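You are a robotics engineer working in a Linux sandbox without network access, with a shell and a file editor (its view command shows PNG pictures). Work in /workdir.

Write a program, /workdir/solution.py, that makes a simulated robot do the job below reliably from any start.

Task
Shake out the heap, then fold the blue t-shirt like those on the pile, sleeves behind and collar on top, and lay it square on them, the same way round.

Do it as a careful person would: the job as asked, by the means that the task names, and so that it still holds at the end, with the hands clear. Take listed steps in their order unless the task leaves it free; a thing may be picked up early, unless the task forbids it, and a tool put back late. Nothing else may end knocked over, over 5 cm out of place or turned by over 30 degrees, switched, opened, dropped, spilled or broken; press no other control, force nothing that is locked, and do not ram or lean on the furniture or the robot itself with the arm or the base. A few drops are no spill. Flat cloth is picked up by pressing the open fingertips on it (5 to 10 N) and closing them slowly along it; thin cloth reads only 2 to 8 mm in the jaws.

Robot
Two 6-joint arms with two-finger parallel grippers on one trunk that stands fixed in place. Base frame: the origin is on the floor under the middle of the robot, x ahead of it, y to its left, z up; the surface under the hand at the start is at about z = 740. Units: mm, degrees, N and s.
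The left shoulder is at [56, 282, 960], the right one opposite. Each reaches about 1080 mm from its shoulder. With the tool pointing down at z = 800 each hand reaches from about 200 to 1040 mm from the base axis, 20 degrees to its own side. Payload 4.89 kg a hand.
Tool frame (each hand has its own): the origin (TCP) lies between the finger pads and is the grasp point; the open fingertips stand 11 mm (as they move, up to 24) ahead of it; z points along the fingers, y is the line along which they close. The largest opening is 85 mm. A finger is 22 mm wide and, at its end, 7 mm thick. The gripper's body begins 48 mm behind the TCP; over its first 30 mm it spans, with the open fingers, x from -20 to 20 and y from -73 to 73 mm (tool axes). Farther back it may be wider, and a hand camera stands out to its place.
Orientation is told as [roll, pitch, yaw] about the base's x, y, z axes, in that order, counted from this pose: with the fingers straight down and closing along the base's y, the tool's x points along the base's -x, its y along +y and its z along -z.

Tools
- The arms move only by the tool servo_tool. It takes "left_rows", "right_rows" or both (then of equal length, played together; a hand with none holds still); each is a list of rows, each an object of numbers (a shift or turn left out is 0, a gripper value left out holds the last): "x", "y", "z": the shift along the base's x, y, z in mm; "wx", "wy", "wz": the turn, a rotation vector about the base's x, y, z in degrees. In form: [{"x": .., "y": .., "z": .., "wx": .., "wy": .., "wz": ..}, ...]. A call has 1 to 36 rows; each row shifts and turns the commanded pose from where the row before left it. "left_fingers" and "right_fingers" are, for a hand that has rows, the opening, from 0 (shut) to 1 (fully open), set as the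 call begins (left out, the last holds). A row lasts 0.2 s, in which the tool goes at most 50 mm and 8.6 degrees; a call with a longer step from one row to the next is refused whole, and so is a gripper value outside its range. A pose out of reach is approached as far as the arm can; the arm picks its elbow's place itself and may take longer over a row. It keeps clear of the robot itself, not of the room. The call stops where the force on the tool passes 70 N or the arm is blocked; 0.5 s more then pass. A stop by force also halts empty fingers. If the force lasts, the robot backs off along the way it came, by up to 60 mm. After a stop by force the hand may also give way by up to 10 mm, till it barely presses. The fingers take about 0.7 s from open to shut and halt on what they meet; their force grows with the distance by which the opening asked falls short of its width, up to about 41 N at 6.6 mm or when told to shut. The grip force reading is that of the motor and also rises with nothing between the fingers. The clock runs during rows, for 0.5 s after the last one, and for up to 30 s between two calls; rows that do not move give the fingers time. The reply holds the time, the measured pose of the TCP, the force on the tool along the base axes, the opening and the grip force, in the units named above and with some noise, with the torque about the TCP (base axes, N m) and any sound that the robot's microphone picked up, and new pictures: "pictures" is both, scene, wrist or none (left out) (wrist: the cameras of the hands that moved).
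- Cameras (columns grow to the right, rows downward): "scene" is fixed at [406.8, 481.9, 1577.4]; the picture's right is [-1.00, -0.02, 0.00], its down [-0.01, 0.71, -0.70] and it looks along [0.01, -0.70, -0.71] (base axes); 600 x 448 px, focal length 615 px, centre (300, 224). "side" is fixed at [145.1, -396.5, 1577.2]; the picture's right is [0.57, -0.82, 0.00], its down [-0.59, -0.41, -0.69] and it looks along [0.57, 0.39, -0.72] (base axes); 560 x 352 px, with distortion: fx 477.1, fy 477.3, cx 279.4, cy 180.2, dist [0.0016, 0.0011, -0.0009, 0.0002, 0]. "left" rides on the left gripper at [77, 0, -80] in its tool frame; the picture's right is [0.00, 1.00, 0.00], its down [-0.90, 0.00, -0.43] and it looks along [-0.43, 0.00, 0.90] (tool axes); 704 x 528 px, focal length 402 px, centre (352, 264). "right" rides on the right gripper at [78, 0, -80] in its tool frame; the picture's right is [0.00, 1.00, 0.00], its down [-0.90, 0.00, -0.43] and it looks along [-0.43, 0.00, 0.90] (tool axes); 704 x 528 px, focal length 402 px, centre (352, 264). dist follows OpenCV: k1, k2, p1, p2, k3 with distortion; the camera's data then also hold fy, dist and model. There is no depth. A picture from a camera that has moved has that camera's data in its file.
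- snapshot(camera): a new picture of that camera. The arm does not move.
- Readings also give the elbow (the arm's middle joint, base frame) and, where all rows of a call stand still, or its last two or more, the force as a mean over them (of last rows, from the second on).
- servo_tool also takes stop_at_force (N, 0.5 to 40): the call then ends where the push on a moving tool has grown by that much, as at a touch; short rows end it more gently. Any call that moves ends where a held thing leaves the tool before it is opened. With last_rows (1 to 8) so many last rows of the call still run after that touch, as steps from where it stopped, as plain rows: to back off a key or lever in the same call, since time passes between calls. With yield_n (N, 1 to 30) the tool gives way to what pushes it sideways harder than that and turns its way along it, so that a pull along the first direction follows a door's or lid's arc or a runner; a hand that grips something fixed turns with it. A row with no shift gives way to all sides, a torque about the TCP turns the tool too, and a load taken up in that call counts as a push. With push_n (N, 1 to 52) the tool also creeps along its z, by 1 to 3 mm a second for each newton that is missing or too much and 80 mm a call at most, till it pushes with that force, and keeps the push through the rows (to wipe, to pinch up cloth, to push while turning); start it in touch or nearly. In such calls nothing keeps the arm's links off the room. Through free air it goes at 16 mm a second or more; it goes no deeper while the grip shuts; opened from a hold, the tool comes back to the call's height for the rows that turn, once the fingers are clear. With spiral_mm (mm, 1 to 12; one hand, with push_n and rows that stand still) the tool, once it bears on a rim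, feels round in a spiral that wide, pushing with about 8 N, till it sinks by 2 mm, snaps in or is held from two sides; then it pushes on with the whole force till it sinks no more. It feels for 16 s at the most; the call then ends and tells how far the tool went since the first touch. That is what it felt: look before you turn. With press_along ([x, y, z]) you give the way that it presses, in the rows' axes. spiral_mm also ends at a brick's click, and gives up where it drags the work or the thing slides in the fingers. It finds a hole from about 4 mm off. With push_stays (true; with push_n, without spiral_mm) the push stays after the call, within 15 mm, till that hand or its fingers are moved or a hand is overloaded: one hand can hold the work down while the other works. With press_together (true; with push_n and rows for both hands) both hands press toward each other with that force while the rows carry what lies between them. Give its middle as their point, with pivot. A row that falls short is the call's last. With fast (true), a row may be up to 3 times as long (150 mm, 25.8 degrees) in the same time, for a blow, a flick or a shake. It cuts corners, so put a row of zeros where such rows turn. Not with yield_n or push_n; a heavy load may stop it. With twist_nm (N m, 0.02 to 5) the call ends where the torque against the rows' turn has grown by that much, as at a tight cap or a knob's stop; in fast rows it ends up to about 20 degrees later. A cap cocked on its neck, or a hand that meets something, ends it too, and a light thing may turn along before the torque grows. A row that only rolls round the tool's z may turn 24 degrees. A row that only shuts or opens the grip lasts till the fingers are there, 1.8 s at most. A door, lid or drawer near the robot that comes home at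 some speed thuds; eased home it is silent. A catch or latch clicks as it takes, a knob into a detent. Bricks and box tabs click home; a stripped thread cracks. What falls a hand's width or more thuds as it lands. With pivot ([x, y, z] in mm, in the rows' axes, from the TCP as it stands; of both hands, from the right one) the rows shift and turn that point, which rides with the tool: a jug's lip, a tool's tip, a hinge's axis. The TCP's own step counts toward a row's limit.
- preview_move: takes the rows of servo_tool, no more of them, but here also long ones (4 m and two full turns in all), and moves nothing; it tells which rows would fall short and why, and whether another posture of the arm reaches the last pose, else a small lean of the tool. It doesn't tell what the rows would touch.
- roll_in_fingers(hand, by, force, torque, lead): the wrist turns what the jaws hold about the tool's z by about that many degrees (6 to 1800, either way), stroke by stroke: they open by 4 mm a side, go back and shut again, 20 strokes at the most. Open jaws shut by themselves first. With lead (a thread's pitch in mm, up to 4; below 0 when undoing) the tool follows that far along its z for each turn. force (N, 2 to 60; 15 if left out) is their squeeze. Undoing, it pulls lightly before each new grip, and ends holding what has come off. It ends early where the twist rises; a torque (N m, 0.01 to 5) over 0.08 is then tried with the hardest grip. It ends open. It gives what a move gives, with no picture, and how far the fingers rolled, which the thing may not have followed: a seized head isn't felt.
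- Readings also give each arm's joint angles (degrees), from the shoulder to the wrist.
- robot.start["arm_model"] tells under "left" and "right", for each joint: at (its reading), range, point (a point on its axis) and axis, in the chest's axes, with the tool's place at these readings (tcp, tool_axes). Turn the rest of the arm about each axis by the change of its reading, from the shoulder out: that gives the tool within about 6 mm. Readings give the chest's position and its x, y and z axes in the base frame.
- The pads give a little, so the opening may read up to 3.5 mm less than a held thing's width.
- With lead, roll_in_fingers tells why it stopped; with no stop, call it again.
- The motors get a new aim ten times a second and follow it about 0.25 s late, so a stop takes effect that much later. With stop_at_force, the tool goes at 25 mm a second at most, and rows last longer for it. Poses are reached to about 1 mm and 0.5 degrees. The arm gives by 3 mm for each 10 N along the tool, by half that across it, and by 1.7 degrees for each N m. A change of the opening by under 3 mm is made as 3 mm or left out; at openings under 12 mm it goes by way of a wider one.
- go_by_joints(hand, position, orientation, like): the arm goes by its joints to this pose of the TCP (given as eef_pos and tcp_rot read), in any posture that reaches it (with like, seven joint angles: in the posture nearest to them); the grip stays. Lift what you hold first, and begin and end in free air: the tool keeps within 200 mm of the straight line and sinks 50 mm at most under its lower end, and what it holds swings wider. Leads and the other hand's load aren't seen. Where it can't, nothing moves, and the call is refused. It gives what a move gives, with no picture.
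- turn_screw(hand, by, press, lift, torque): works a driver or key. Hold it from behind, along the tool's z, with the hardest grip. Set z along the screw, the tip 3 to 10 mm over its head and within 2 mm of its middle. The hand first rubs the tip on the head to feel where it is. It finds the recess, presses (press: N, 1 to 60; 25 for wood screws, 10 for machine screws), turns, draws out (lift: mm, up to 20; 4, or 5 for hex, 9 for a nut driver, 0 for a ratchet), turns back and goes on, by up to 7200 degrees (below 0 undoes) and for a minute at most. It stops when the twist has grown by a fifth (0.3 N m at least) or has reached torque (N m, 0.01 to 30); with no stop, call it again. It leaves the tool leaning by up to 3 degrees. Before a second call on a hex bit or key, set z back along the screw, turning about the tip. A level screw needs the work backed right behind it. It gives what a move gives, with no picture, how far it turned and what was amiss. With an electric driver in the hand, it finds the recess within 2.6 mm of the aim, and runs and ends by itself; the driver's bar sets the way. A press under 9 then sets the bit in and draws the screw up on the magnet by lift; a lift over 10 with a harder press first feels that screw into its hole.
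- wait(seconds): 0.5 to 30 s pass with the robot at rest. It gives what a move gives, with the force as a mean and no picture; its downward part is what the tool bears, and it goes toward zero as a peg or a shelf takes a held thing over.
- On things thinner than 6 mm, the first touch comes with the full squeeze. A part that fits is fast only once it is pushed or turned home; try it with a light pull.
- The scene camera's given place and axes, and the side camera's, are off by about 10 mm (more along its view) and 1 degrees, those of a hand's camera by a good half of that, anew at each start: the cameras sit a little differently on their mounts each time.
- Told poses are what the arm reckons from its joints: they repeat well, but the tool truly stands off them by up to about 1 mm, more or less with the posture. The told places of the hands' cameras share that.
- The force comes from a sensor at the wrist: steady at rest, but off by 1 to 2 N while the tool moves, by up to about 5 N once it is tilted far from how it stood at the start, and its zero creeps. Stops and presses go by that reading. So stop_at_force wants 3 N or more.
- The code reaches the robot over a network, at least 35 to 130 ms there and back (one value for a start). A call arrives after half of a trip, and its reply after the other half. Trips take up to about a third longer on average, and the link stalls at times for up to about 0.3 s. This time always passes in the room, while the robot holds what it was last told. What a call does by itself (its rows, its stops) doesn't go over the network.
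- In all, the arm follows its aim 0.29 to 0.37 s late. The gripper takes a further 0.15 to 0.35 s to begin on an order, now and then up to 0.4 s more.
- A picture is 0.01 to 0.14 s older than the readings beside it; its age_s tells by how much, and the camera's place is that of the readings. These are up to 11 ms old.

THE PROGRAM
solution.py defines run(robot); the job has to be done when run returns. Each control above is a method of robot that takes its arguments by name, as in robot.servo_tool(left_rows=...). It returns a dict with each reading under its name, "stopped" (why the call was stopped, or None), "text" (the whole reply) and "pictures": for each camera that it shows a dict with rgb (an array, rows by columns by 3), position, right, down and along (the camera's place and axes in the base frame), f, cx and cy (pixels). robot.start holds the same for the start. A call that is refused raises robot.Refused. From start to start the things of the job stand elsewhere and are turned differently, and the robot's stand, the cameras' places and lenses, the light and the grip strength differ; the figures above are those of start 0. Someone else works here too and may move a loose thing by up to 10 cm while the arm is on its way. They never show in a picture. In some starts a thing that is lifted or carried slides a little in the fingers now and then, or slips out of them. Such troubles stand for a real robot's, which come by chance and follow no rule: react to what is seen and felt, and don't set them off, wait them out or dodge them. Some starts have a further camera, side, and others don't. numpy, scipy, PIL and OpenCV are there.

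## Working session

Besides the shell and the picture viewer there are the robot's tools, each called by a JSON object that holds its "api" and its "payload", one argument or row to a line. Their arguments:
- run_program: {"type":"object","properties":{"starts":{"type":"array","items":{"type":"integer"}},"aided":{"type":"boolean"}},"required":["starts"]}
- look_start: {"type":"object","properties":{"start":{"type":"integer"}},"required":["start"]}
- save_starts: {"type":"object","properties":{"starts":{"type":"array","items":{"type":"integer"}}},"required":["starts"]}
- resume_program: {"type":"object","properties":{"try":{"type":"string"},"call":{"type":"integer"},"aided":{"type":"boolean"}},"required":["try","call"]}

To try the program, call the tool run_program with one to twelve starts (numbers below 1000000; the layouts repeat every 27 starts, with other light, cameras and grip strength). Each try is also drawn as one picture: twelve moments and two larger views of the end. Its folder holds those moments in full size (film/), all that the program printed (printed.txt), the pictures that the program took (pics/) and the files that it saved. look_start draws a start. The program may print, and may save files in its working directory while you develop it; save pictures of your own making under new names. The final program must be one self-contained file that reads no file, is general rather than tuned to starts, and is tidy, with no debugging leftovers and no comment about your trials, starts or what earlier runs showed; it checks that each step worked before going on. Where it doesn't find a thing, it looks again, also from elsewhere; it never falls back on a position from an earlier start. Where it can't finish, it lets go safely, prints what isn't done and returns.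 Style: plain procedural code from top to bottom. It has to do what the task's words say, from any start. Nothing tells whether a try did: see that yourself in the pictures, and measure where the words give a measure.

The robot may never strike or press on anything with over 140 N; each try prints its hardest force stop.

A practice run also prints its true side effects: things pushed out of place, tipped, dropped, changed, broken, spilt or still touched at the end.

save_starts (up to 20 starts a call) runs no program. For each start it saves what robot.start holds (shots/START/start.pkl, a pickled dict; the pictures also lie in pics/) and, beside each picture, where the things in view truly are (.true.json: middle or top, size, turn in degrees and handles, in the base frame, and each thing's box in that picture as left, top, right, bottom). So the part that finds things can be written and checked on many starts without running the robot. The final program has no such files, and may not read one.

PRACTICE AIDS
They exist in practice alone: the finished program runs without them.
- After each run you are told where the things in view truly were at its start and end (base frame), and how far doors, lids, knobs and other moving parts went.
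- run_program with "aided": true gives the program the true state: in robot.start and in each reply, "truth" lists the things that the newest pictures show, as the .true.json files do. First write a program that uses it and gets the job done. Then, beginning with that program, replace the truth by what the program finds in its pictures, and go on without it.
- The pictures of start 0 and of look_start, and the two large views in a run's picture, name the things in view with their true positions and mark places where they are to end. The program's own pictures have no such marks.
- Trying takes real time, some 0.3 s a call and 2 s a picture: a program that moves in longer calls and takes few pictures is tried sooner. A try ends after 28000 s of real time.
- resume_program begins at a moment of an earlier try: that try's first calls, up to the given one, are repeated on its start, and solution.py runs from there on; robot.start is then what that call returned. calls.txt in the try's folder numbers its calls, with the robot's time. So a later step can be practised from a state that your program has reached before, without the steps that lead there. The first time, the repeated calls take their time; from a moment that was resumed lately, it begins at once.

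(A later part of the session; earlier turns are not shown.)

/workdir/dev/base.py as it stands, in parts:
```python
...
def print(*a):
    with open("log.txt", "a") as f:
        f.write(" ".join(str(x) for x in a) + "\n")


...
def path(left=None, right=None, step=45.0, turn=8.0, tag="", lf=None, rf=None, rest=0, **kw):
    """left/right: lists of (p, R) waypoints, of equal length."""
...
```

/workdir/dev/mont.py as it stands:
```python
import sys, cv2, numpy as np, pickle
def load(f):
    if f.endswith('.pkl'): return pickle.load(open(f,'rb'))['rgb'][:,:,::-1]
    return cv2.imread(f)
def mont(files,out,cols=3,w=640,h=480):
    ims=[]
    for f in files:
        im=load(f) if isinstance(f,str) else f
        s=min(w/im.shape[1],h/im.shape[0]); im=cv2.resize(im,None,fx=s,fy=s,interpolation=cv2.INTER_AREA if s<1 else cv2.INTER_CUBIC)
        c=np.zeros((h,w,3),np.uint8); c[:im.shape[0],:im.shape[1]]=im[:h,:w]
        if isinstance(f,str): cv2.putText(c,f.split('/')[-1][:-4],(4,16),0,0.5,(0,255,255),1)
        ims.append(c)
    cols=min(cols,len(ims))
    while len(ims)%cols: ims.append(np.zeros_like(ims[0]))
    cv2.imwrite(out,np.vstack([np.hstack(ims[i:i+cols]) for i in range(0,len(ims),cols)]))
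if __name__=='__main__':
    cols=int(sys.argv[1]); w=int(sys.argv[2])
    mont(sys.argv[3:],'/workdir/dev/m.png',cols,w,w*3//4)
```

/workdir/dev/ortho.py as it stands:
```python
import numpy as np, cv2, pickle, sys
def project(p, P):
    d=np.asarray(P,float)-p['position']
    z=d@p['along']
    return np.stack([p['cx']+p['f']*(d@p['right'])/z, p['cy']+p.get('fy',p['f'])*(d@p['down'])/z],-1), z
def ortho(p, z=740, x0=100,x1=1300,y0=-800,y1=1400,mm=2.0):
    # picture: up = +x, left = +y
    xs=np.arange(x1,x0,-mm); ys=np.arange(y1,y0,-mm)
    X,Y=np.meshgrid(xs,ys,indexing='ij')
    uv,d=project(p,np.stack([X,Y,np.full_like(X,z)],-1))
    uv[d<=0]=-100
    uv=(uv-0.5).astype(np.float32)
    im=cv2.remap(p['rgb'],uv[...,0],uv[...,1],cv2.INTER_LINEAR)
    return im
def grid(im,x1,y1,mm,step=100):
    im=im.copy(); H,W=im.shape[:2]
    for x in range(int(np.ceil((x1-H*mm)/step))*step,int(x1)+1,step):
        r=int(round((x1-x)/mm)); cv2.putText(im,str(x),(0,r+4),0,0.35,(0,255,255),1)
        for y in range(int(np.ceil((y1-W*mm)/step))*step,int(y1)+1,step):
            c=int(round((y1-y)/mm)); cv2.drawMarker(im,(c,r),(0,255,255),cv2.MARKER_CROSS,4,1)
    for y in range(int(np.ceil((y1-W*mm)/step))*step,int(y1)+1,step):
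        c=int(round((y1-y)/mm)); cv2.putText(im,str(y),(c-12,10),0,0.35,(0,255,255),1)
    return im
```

View /workdir/dev/m.png

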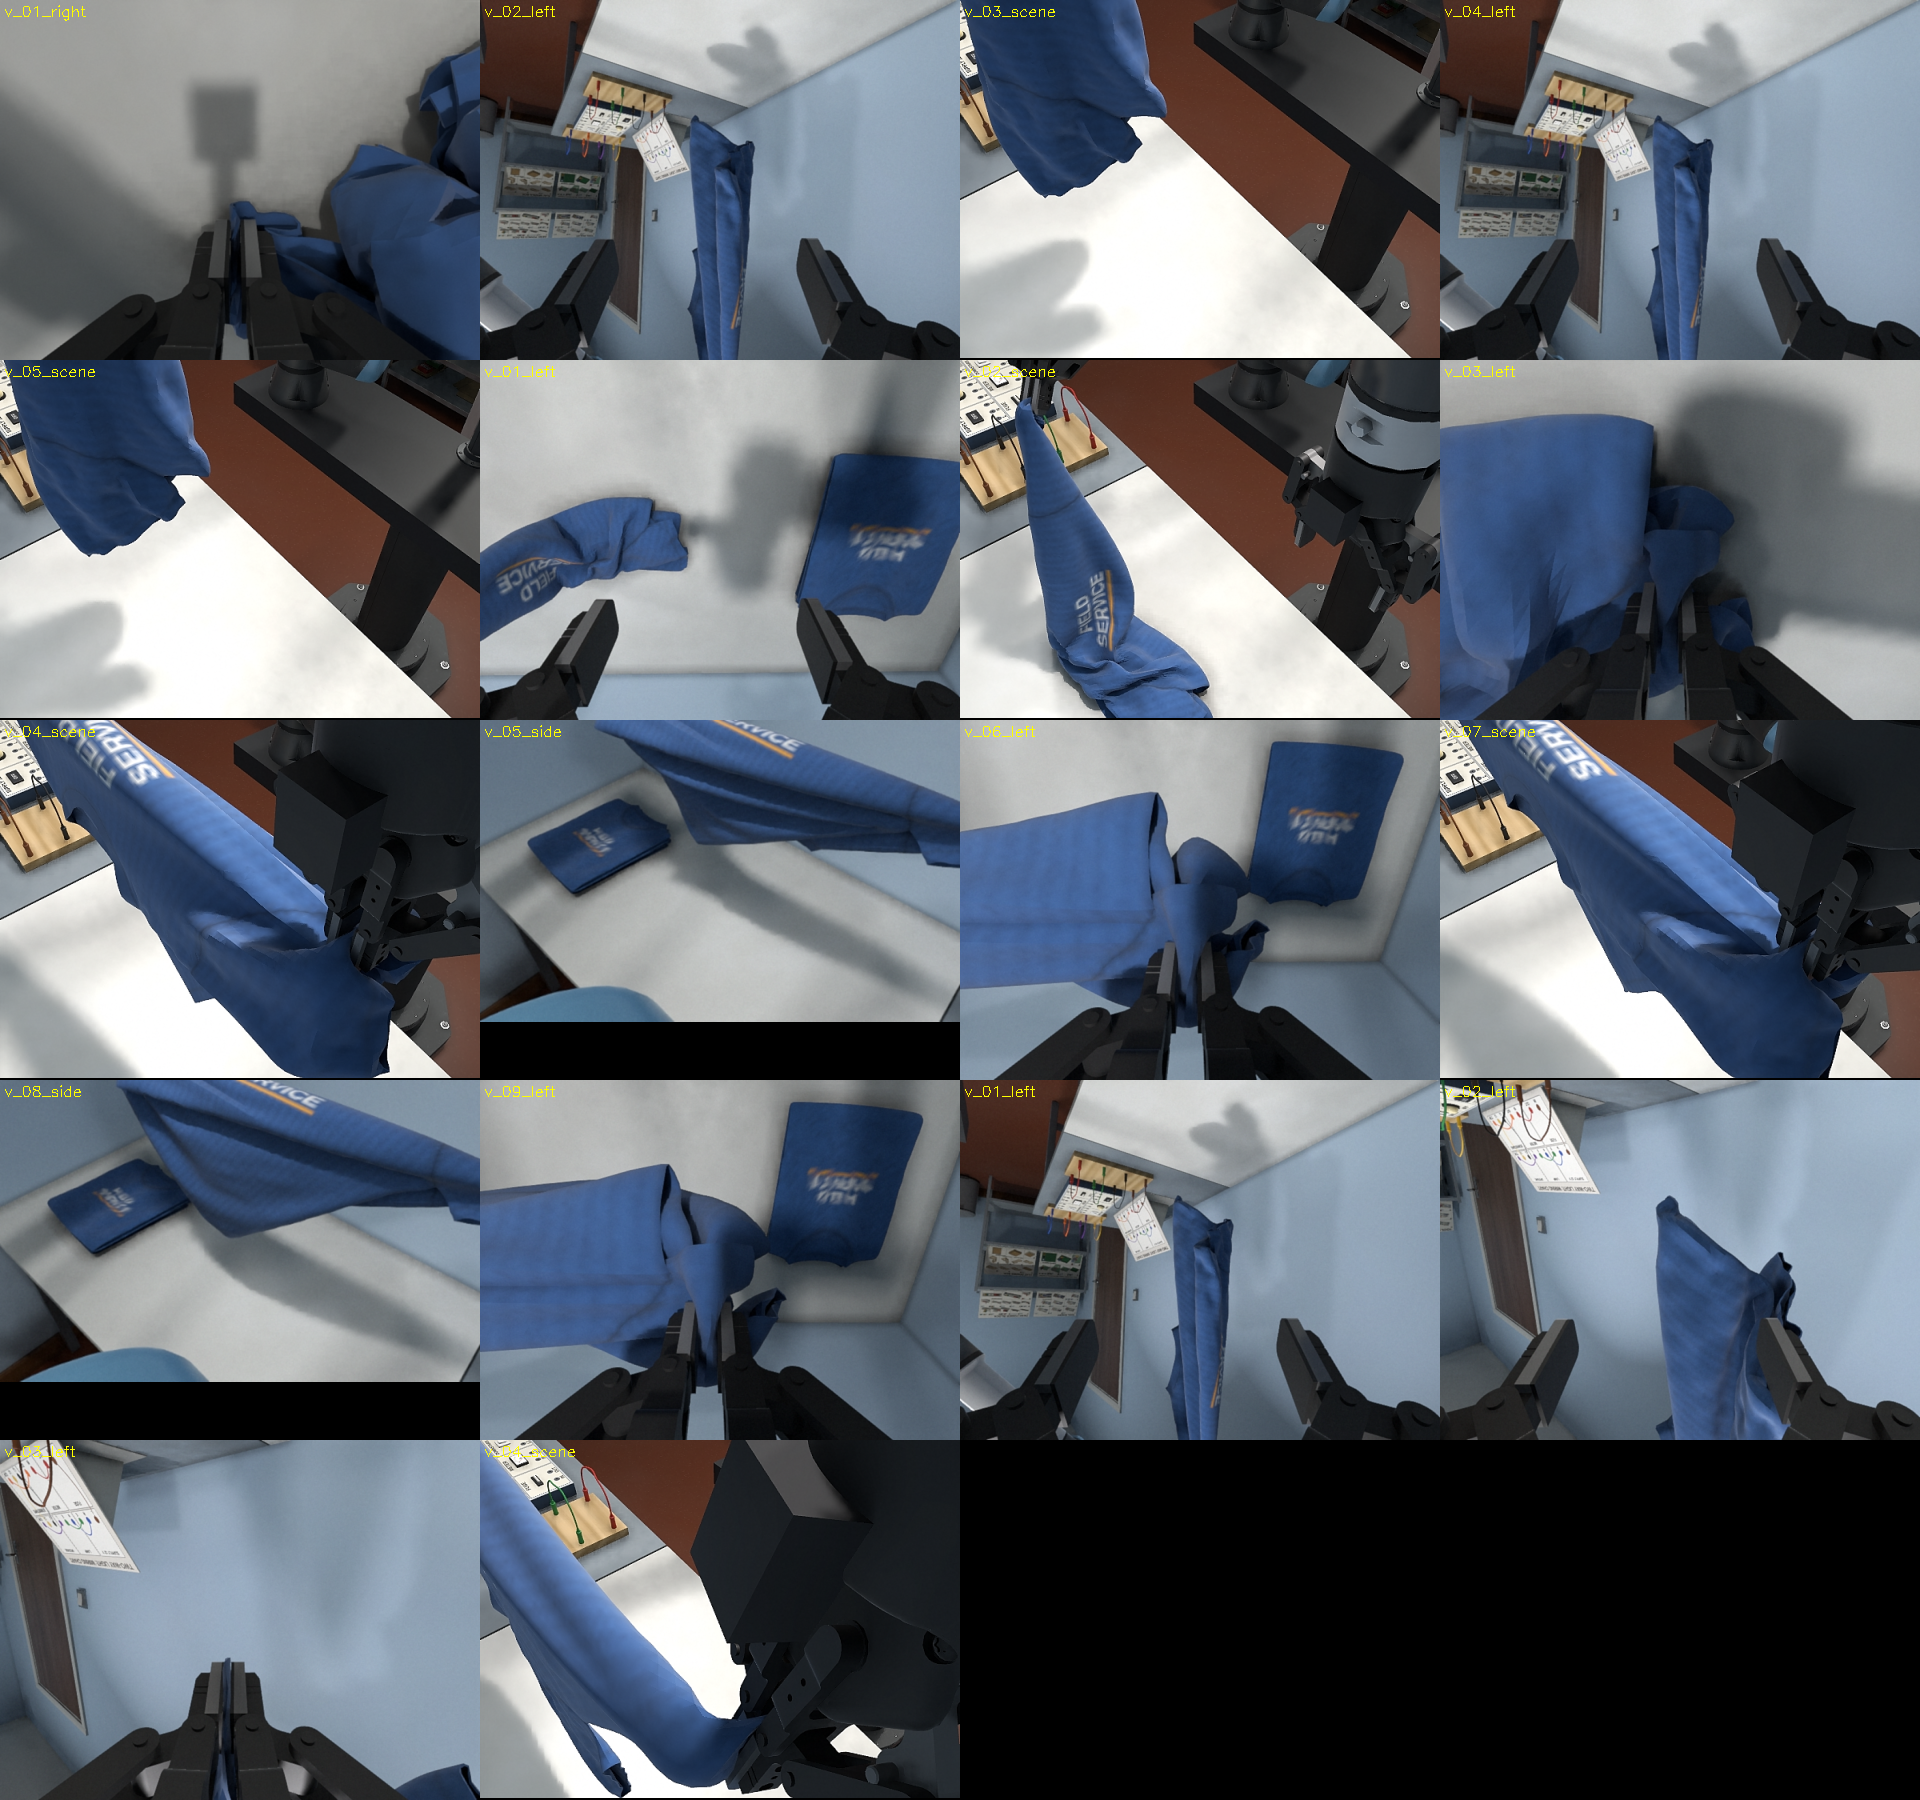

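```bash
cd /workdir; python3 - <<'E'
import pickle,glob,json,sys
sys.path.insert(0,'dev')
from ortho import *
from mont import mont
for s in range(27):
    for f in sorted(glob.glob(f'shots/{s}/pics/*scene*.true.json')+glob.glob(f'shots/{s}/*scene*.true.json'))[:1]:
        T=json.load(open(f))['things']
        print(s,[(t['name'][:8],t['centre'],t.get('yaw'),t.get('size')) for t in T if 'fold' in t['name']], [t['own_corners'][2] for t in T if t['name']=='blue t-shirt'])
ims=[]
for r in ['005_start1','005_start2','005_start4','005_start7','006_start18','006_start19']:
    for n in ['v_03_left','v_02_right']:
        p=pickle.load(open(f'runs/{r}/{n}.pkl','rb')); ims.append(p['rgb'][:,:,::-1])
mont(ims,'dev/m.png',4,470,352)
E
```

```text
0 [('folded b', [530.0, 508.0, 769.0], -105.0, [286.0, 372.0, 20.0]), ('folded b', [544.0, 514.0, 749.0], -107.0, [286.0, 372.0, 20.0])] [[437.0, -212.0, 752.0]]
1 [('folded b', [477.0, 382.0, 769.0], -91.0, [286.0, 372.0, 20.0]), ('folded b', [493.0, 384.0, 749.0], -94.0, [286.0, 372.0, 20.0])] [[457.0, -304.0, 752.0]]
2 [('folded b', [709.0, 338.0, 769.0], -100.0, [286.0, 372.0, 20.0]), ('folded b', [725.0, 340.0, 749.0], -103.0, [286.0, 372.0, 20.0])] [[611.0, -377.0, 752.0]]
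3 [('folded b', [621.0, 598.0, 769.0], -91.0, [286.0, 372.0, 20.0]), ('folded b', [638.0, 599.0, 749.0], -94.0, [286.0, 372.0, 20.0])] [[586.0, -118.0, 752.0]]
4 [] [[704.0, -58.0, 752.0]]
5 [('folded b', [736.0, 370.0, 769.0], -83.0, [286.0, 372.0, 20.0]), ('folded b', [751.0, 383.0, 749.0], -85.0, [286.0, 372.0, 20.0])] [[582.0, -293.0, 752.0]]
6 [('folded b', [630.0, 691.0, 769.0], -93.0, [286.0, 372.0, 20.0])] [[495.0, 10.0, 752.0]]
7 [] [[449.0, 360.0, 752.0]]
8 [] [[578.0, 179.0, 752.0]]
9 [('folded b', [607.0, 440.0, 769.0], -85.0, [286.0, 372.0, 20.0])] [[440.0, -245.0, 752.0]]
10 [] [[598.0, -169.0, 752.0]]
11 [('folded b', [713.0, 455.0, 769.0], -98.0, [286.0, 372.0, 20.0]), ('folded b', [729.0, 454.0, 749.0], -101.0, [286.0, 372.0, 20.0])] [[683.0, -194.0, 752.0]]
12 [('folded b', [759.0, 574.0, 769.0], -81.0, [286.0, 372.0, 20.0]), ('folded b', [773.0, 590.0, 749.0], -84.0, [286.0, 372.0, 20.0])] [[640.0, -73.0, 752.0]]
13 [('folded b', [639.0, 619.0, 769.0], -85.0, [286.0, 372.0, 20.0])] [[583.0, 22.0, 752.0]]
14 [('folded b', [564.0, 581.0, 769.0], -95.0, [286.0, 372.0, 20.0]), ('folded b', [580.0, 578.0, 749.0], -98.0, [286.0, 372.0, 20.0])] [[353.0, -74.0, 752.0]]
15 [] [[654.0, -188.0, 752.0]]
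16 [] [[656.0, -50.0, 752.0]]
17 [] [[445.0, 138.0, 752.0]]
18 [] [[649.0, -148.0, 752.0]]
19 [('folded b', [543.0, 438.0, 769.0], -99.0, [286.0, 372.0, 20.0]), ('folded b', [559.0, 439.0, 749.0], -102.0, [286.0, 372.0, 20.0])] [[469.0, -238.0, 752.0]]
20 [('folded b', [738.0, 429.0, 769.0], -88.0, [286.0, 372.0, 20.0]), ('folded b', [755.0, 436.0, 749.0], -90.0, [286.0, 372.0, 20.0])] [[662.0, -170.0, 752.0]]
21 [('folded b', [533.0, 332.0, 769.0], -84.0, [286.0, 372.0, 20.0]), ('folded b', [547.0, 344.0, 749.0], -86.0, [286.0, 372.0, 20.0])] [[439.0, -337.0, 752.0]]
22 [('folded b', [412.0, 550.0, 769.0], -89.0, [286.0, 372.0, 20.0]), ('folded b', [429.0, 554.0, 749.0], -92.0, [286.0, 372.0, 20.0])] [[399.0, -125.0, 752.0]]
23 [] [[444.0, 200.0, 752.0]]
24 [] [[477.0, -70.0, 752.0]]
25 [('folded b', [785.0, 472.0, 769.0], -86.0, [286.0, 372.0, 20.0]), ('folded b', [800.0, 480.0, 749.0], -89.0, [286.0, 372.0, 20.0])] [[579.0, -192.0, 752.0]]
26 [] [[477.0, 286.0, 752.0]]
```

View /workdir/dev/m.png

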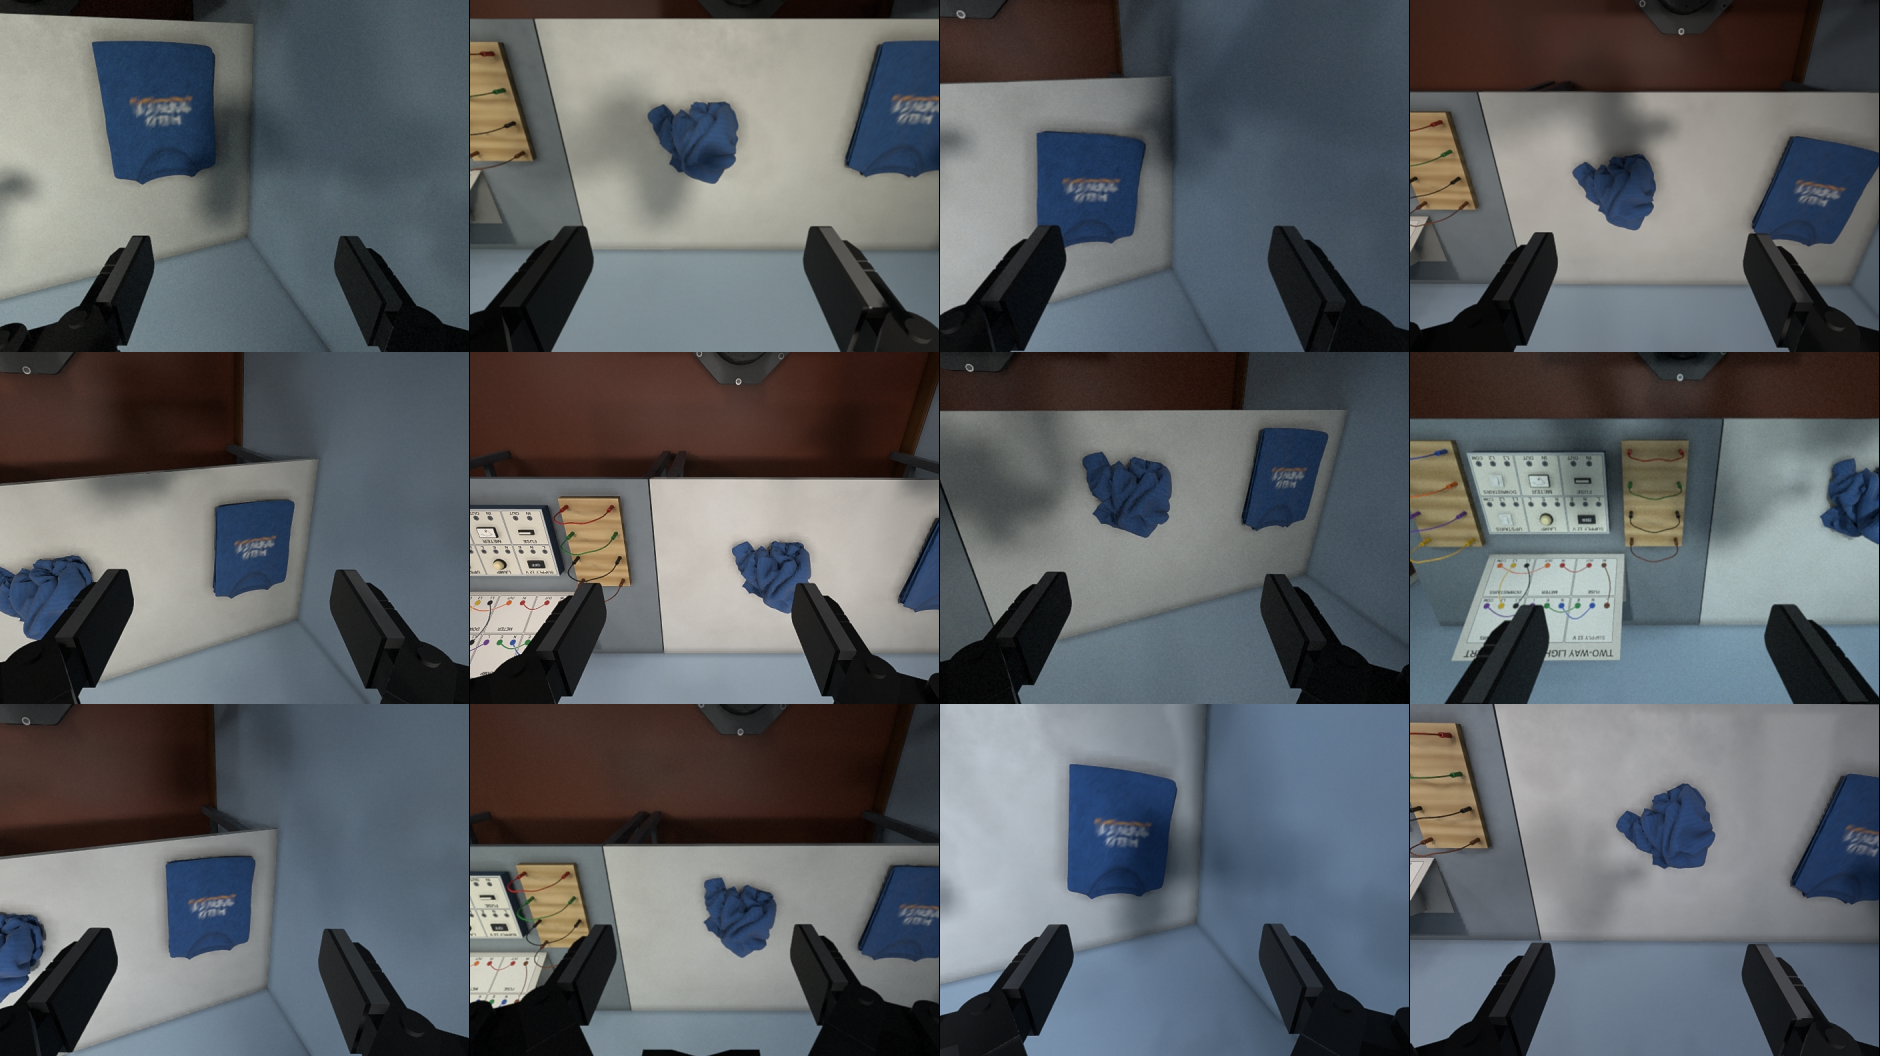

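```bash
cd /workdir; ls; ls dev; cat dev/motion.py; cat dev/dbg.py
```

```text
dev
pics
runs
shots
solution.py
start0
arm.py
base.py
dbg.py
e1.py
e10.py
e11.py
e12.py
e13.py
e14.py
e15.py
e16.py
e17.py
e18.py
e19.py
e2.py
e20.py
e21.py
e22.py
e23.py
e24.py
e25.py
e26.py
e3.py
e4.py
e5.py
e6.py
e7.py
e8.py
e9.py
fake.py
lay.py
lg.py
m.png
m2.png
m3.png
mont.py
motion.py
om.py
ortho.py
ov_left0.png
ov_left1.png
ov_right0.png
ov_right1.png
ov_scene0.png
ov_scene1.png
ov_side0.png
ov_side1.png
overview.py
import numpy as np
import cv2
from scipy import ndimage
from scipy.optimize import least_squares
from scipy.spatial.transform import Rotation

HANDS = ("left", "right")
X, Y, Z = np.eye(3)
TABLE = 740.0
DOWN = np.diag([-1.0, 1.0, -1.0])
MIRROR = np.diag([1.0, -1.0, 1.0])
CAMERA_AT = np.array([77.0, 0.0, -80.0])
STILL = {"x": 0.0}

state = {}


class Trouble(Exception):
    """A step did not come out as planned."""


# ---------------------------------------------------------------- geometry

def unit(v):
    v = np.asarray(v, float)
    return v / np.linalg.norm(v)


def turn(axis, degrees):
    return Rotation.from_rotvec(np.asarray(axis, float) * degrees, degrees=True).as_matrix()


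def heading(v):
    return np.degrees(np.arctan2(v[1], v[0]))


def at(xy, z):
    return np.array([xy[0], xy[1], z], float)


def tool(yaw, lean=0.0, toward=X):
    """Fingers down with this yaw, then leaned so that they point toward a level direction."""
    return turn(np.cross(at(toward, 0), Z), lean) @ turn(Z, yaw) @ DOWN


def position(hand):
    return np.array(state["reading"][hand + "_eef_pos"], float)


def attitude(hand):
    return Rotation.from_euler("xyz", state["reading"][hand + "_tcp_rot"], degrees=True).as_matrix() @ DOWN


def opening(hand):
    return state["reading"][hand + "_gripper_width"]


# ---------------------------------------------------------------- arms

def posture(hand, p, R):
    """For a tool pose: shoulder-to-wrist distance, last joint's angle, and the links as line segments."""
    flip = MIRROR if hand == "right" else np.eye(3)
    p, R = flip @ p, flip @ R @ flip
    along = R[:, 2]
    shoulder = np.array([60.0, 420.0, 960.0])
    wrist = p - 242 * along
    w = wrist - shoulder
    out = np.sqrt(max(w[0] ** 2 + w[1] ** 2 - 134 ** 2, 1.0))
    swing = np.arctan2(w[1], w[0]) + np.arctan2(134, out)
    ahead = np.array([np.cos(swing), np.sin(swing), 0.0])
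    side = np.array([-ahead[1], ahead[0], 0.0])
    link = unit(np.cross(along, side))
    out, up = out - 100 * (link @ ahead), w[2] - 100 * link[2]
    span = np.hypot(out, up)
    bend = np.arccos(np.clip((span ** 2 - 425 ** 2 - 392 ** 2) / (2 * 425 * 392), -1, 1))
    lift = np.arctan2(out, up) - np.arctan2(392 * np.sin(bend), 425 + 392 * np.cos(bend))
    roll = np.degrees(np.arctan2(np.cross(link, R[:, 0]) @ along, -link @ R[:, 0]))
    knuckle = wrist - 100 * link
    forearm = knuckle + 127 * side
    elbow = shoulder + 425 * (np.sin(lift) * ahead + np.cos(lift) * Z) - 7 * side
    camera = p + R @ CAMERA_AT
    links = np.array([[p - 60 * along, wrist - 15 * along], [wrist, knuckle - 15 * link],
                      [knuckle, forearm + 15 * side], [forearm, elbow], [elbow, elbow - 130 * side],
                      [elbow - 130 * side, shoulder - 138 * side], [camera, camera]])
    return span, roll, links @ flip


def gaps(one, other):
    """Distances between the links of two arms."""
    share = np.linspace(0, 1, 12)[:, None, None]
    points = (one[:, 0] * (1 - share) + one[:, 1] * share)[:, :, None] - other[:, 0]
    way = other[:, 1] - other[:, 0]
    foot = np.clip((points * way).sum(-1) / ((way * way).sum(-1) + 1e-9), 0, 1)
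    return np.linalg.norm(points - foot[..., None] * way, axis=-1).min(0).ravel()


def strain(poses):
    """By how much poses break the limits of reach and of room, in mm; a hand left out stands still."""
    excess, links = [], {}
    for hand in HANDS:
        span, _, links[hand] = posture(hand, *poses.get(hand, (position(hand), attitude(hand))))
        if hand in poses:
            ends = links[hand].reshape(-1, 3)
            excess += [span - 798, 270 - span, TABLE + 45 - ends[:, 2].min(),
                       ends[:, 0].max() + 75 - state.get("back", 1e4), ends[:, 1].max() + 75 - state.get("left", 1e4)]
    return np.maximum(np.concatenate([excess, 114 - gaps(links["left"], links["right"])]), 0)


def ease(poses, guess=None):
    """Lean the tools as little as will bring the poses within reach and clear of each other."""
    hands = list(poses)

    def leaned(lean):
        return {h: (poses[h][0], turn([lean[2 * i], lean[2 * i + 1], 0], 1) @ poses[h][1]) for i, h in enumerate(hands)}

    lean = np.zeros(2 * len(hands))
    if strain(poses).any():
        lean = least_squares(lambda v: np.concatenate([0.25 * v, strain(leaned(v))]), lean if guess is None else guess,
                             diff_step=None, x_scale=10.0, max_nfev=30).x
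    return leaned(lean), lean


def blend(a, b, share):
    spin = Rotation.from_matrix(b[1] @ a[1].T).as_rotvec(degrees=True)
    return a[0] + (b[0] - a[0]) * share, turn(spin, share) @ a[1]


def pieces(a, b, step, angle):
    """In how many steps of this size both hands get from poses a to poses b."""
    return max(1, *(int(np.ceil(max(np.linalg.norm(b[h][0] - a[h][0]) / step,
                                    np.degrees(Rotation.from_matrix(b[h][1] @ a[h][1].T).magnitude()) / angle))) for h in b))


def servo(**arguments):
    state["reading"] = state["robot"].servo_tool(**arguments)
    return state["reading"]


def move(ways, step=45.0, fingers=None, rest=0, **options):
    """Go through waypoints: {hand: [(position, attitude), ...]}. Tells whether a force stopped the move."""
    wanted = last = {h: (position(h), attitude(h)) for h in ways}
    rows, lean = {h: [] for h in ways}, None
    for stop in zip(*ways.values()):
        goal = {h: (np.asarray(p, float), R) for h, (p, R) in zip(ways, stop)}
        parts = pieces(wanted, goal, 130, 30)
        for part in range(1, parts + 1):
            poses, lean = ease({h: blend(wanted[h], goal[h], part / parts) for h in ways}, lean)
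            count = pieces(last, poses, step, 8)
            for h in ways:
                shift = (poses[h][0] - last[h][0]) / count
                spin = Rotation.from_matrix(poses[h][1] @ last[h][1].T).as_rotvec(degrees=True) / count
                rows[h] += [dict(zip(("x", "y", "z", "wx", "wy", "wz"), map(float, [*shift, *spin])))] * count
            last = poses
        wanted = goal
    for h in ways:
        rows[h] += [STILL] * rest
        if fingers is not None:
            options[h + "_fingers"] = fingers / 85
    for first in range(0, len(rows[h]), 36):
        if servo(**{h + "_rows": rows[h][first:first + 36] for h in ways}, **options)["stopped"]:
            if "stop_at_force" not in options:
                raise Trouble(state["reading"]["stopped"])
            return True
    if max(np.linalg.norm(position(h) - last[h][0]) for h in ways) > 25:
        raise Trouble("a hand fell short of its goal")
    return False


def shift(hands, offset, **options):
    return move({h: [(position(h) + offset, attitude(h))] for h in hands}, **options)


def set_fingers(hands, width, **options):
    servo(**{h + "_rows": [STILL] * 2 for h in hands}, **{h + "_fingers": width / 85 for h in hands}, **options)


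def pinch(spots, width=44, push=7, top=TABLE + 10):
    """Press the open fingertips on the cloth at {hand: (xy, attitude)} and close them."""
    move({h: [(at(xy, top + 120), R), (at(xy, top + 42), R)] for h, (xy, R) in spots.items()}, fingers=width)
    for h in spots:
        if not move({h: [(at(position(h), TABLE - 5), attitude(h))]}, stop_at_force=4):
            raise Trouble("the fingers found no surface")
    set_fingers(spots, 0, push_n=push)
    if min(opening(h) for h in spots) < 1.0:
        raise Trouble("a pinch came up empty")


def let_go(hands, away, width=22):
    set_fingers(hands, width)
    shift(hands, away, step=25)


# ---- development only
import time, pickle
T0 = time.time()
def log(*a):
    with open("log.txt", "a") as f:
        f.write(" ".join(str(x) for x in a) + "\n")
def note(r, tag):
    state["n"] = state.get("n", 0) + 1
    log(state["n"], tag, "t=%.1f real=%.0f" % (r["time_s"], time.time() - T0), "stop:", r.get("stopped"))
    for h in HANDS:
        log("    ", h, r[h + "_eef_pos"], r[h + "_tcp_rot"], "F", r[h + "_contact_force"], "w", r[h + "_gripper_width"], r[h + "_finger_force"], r[h + "_joint angles"])
    extra = [l for l in r.get("text", "").split("\n") if not l.startswith(("time_s", "left", "right", "chest"))]
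    if extra: log("     text", " | ".join(extra)[:400])
_servo = servo
def servo(**a):
    import inspect
    r = _servo(**a)
    note(r, "/".join(f.function for f in inspect.stack()[1:4][::-1]))
    return r
def snap(c, name=None):
    r = state["robot"].snapshot(camera=c)
    state["truth"] = r.get("truth")
    p = r["pictures"][c]
    state["k"] = state.get("k", 0) + 1
    pickle.dump(dict(p, truth=r.get("truth"), reading={k: v for k, v in state["reading"].items() if k != "pictures"}), open("v_%s.pkl" % (name or "%02d_%s" % (state["k"], c)), "wb"))
    log("snap", c, name, [(t["own_corners"], t["neck"], t["top_z"]) for t in r.get("truth") or [] if t["name"] == "blue t-shirt"])
    return p
def truth():
    return [t for t in state["truth"] if t["name"] == "blue t-shirt"][0]
def begin(robot):
    state.clear(); state.update(robot=robot, reading=robot.start)
def park(yl=200, yr=-200, x=480, z=1250, name="a"):
    move({"left": [(position("left") + 100 * Z, attitude("left")), ([x, yl, z], tool(0))], "right": [(position("right") + 100 * Z, attitude("right")), ([x, yr, z], tool(0))]})
    set_fingers(HANDS, 85)
    snap("left", name + "_l"); snap("right", name + "_r")
```

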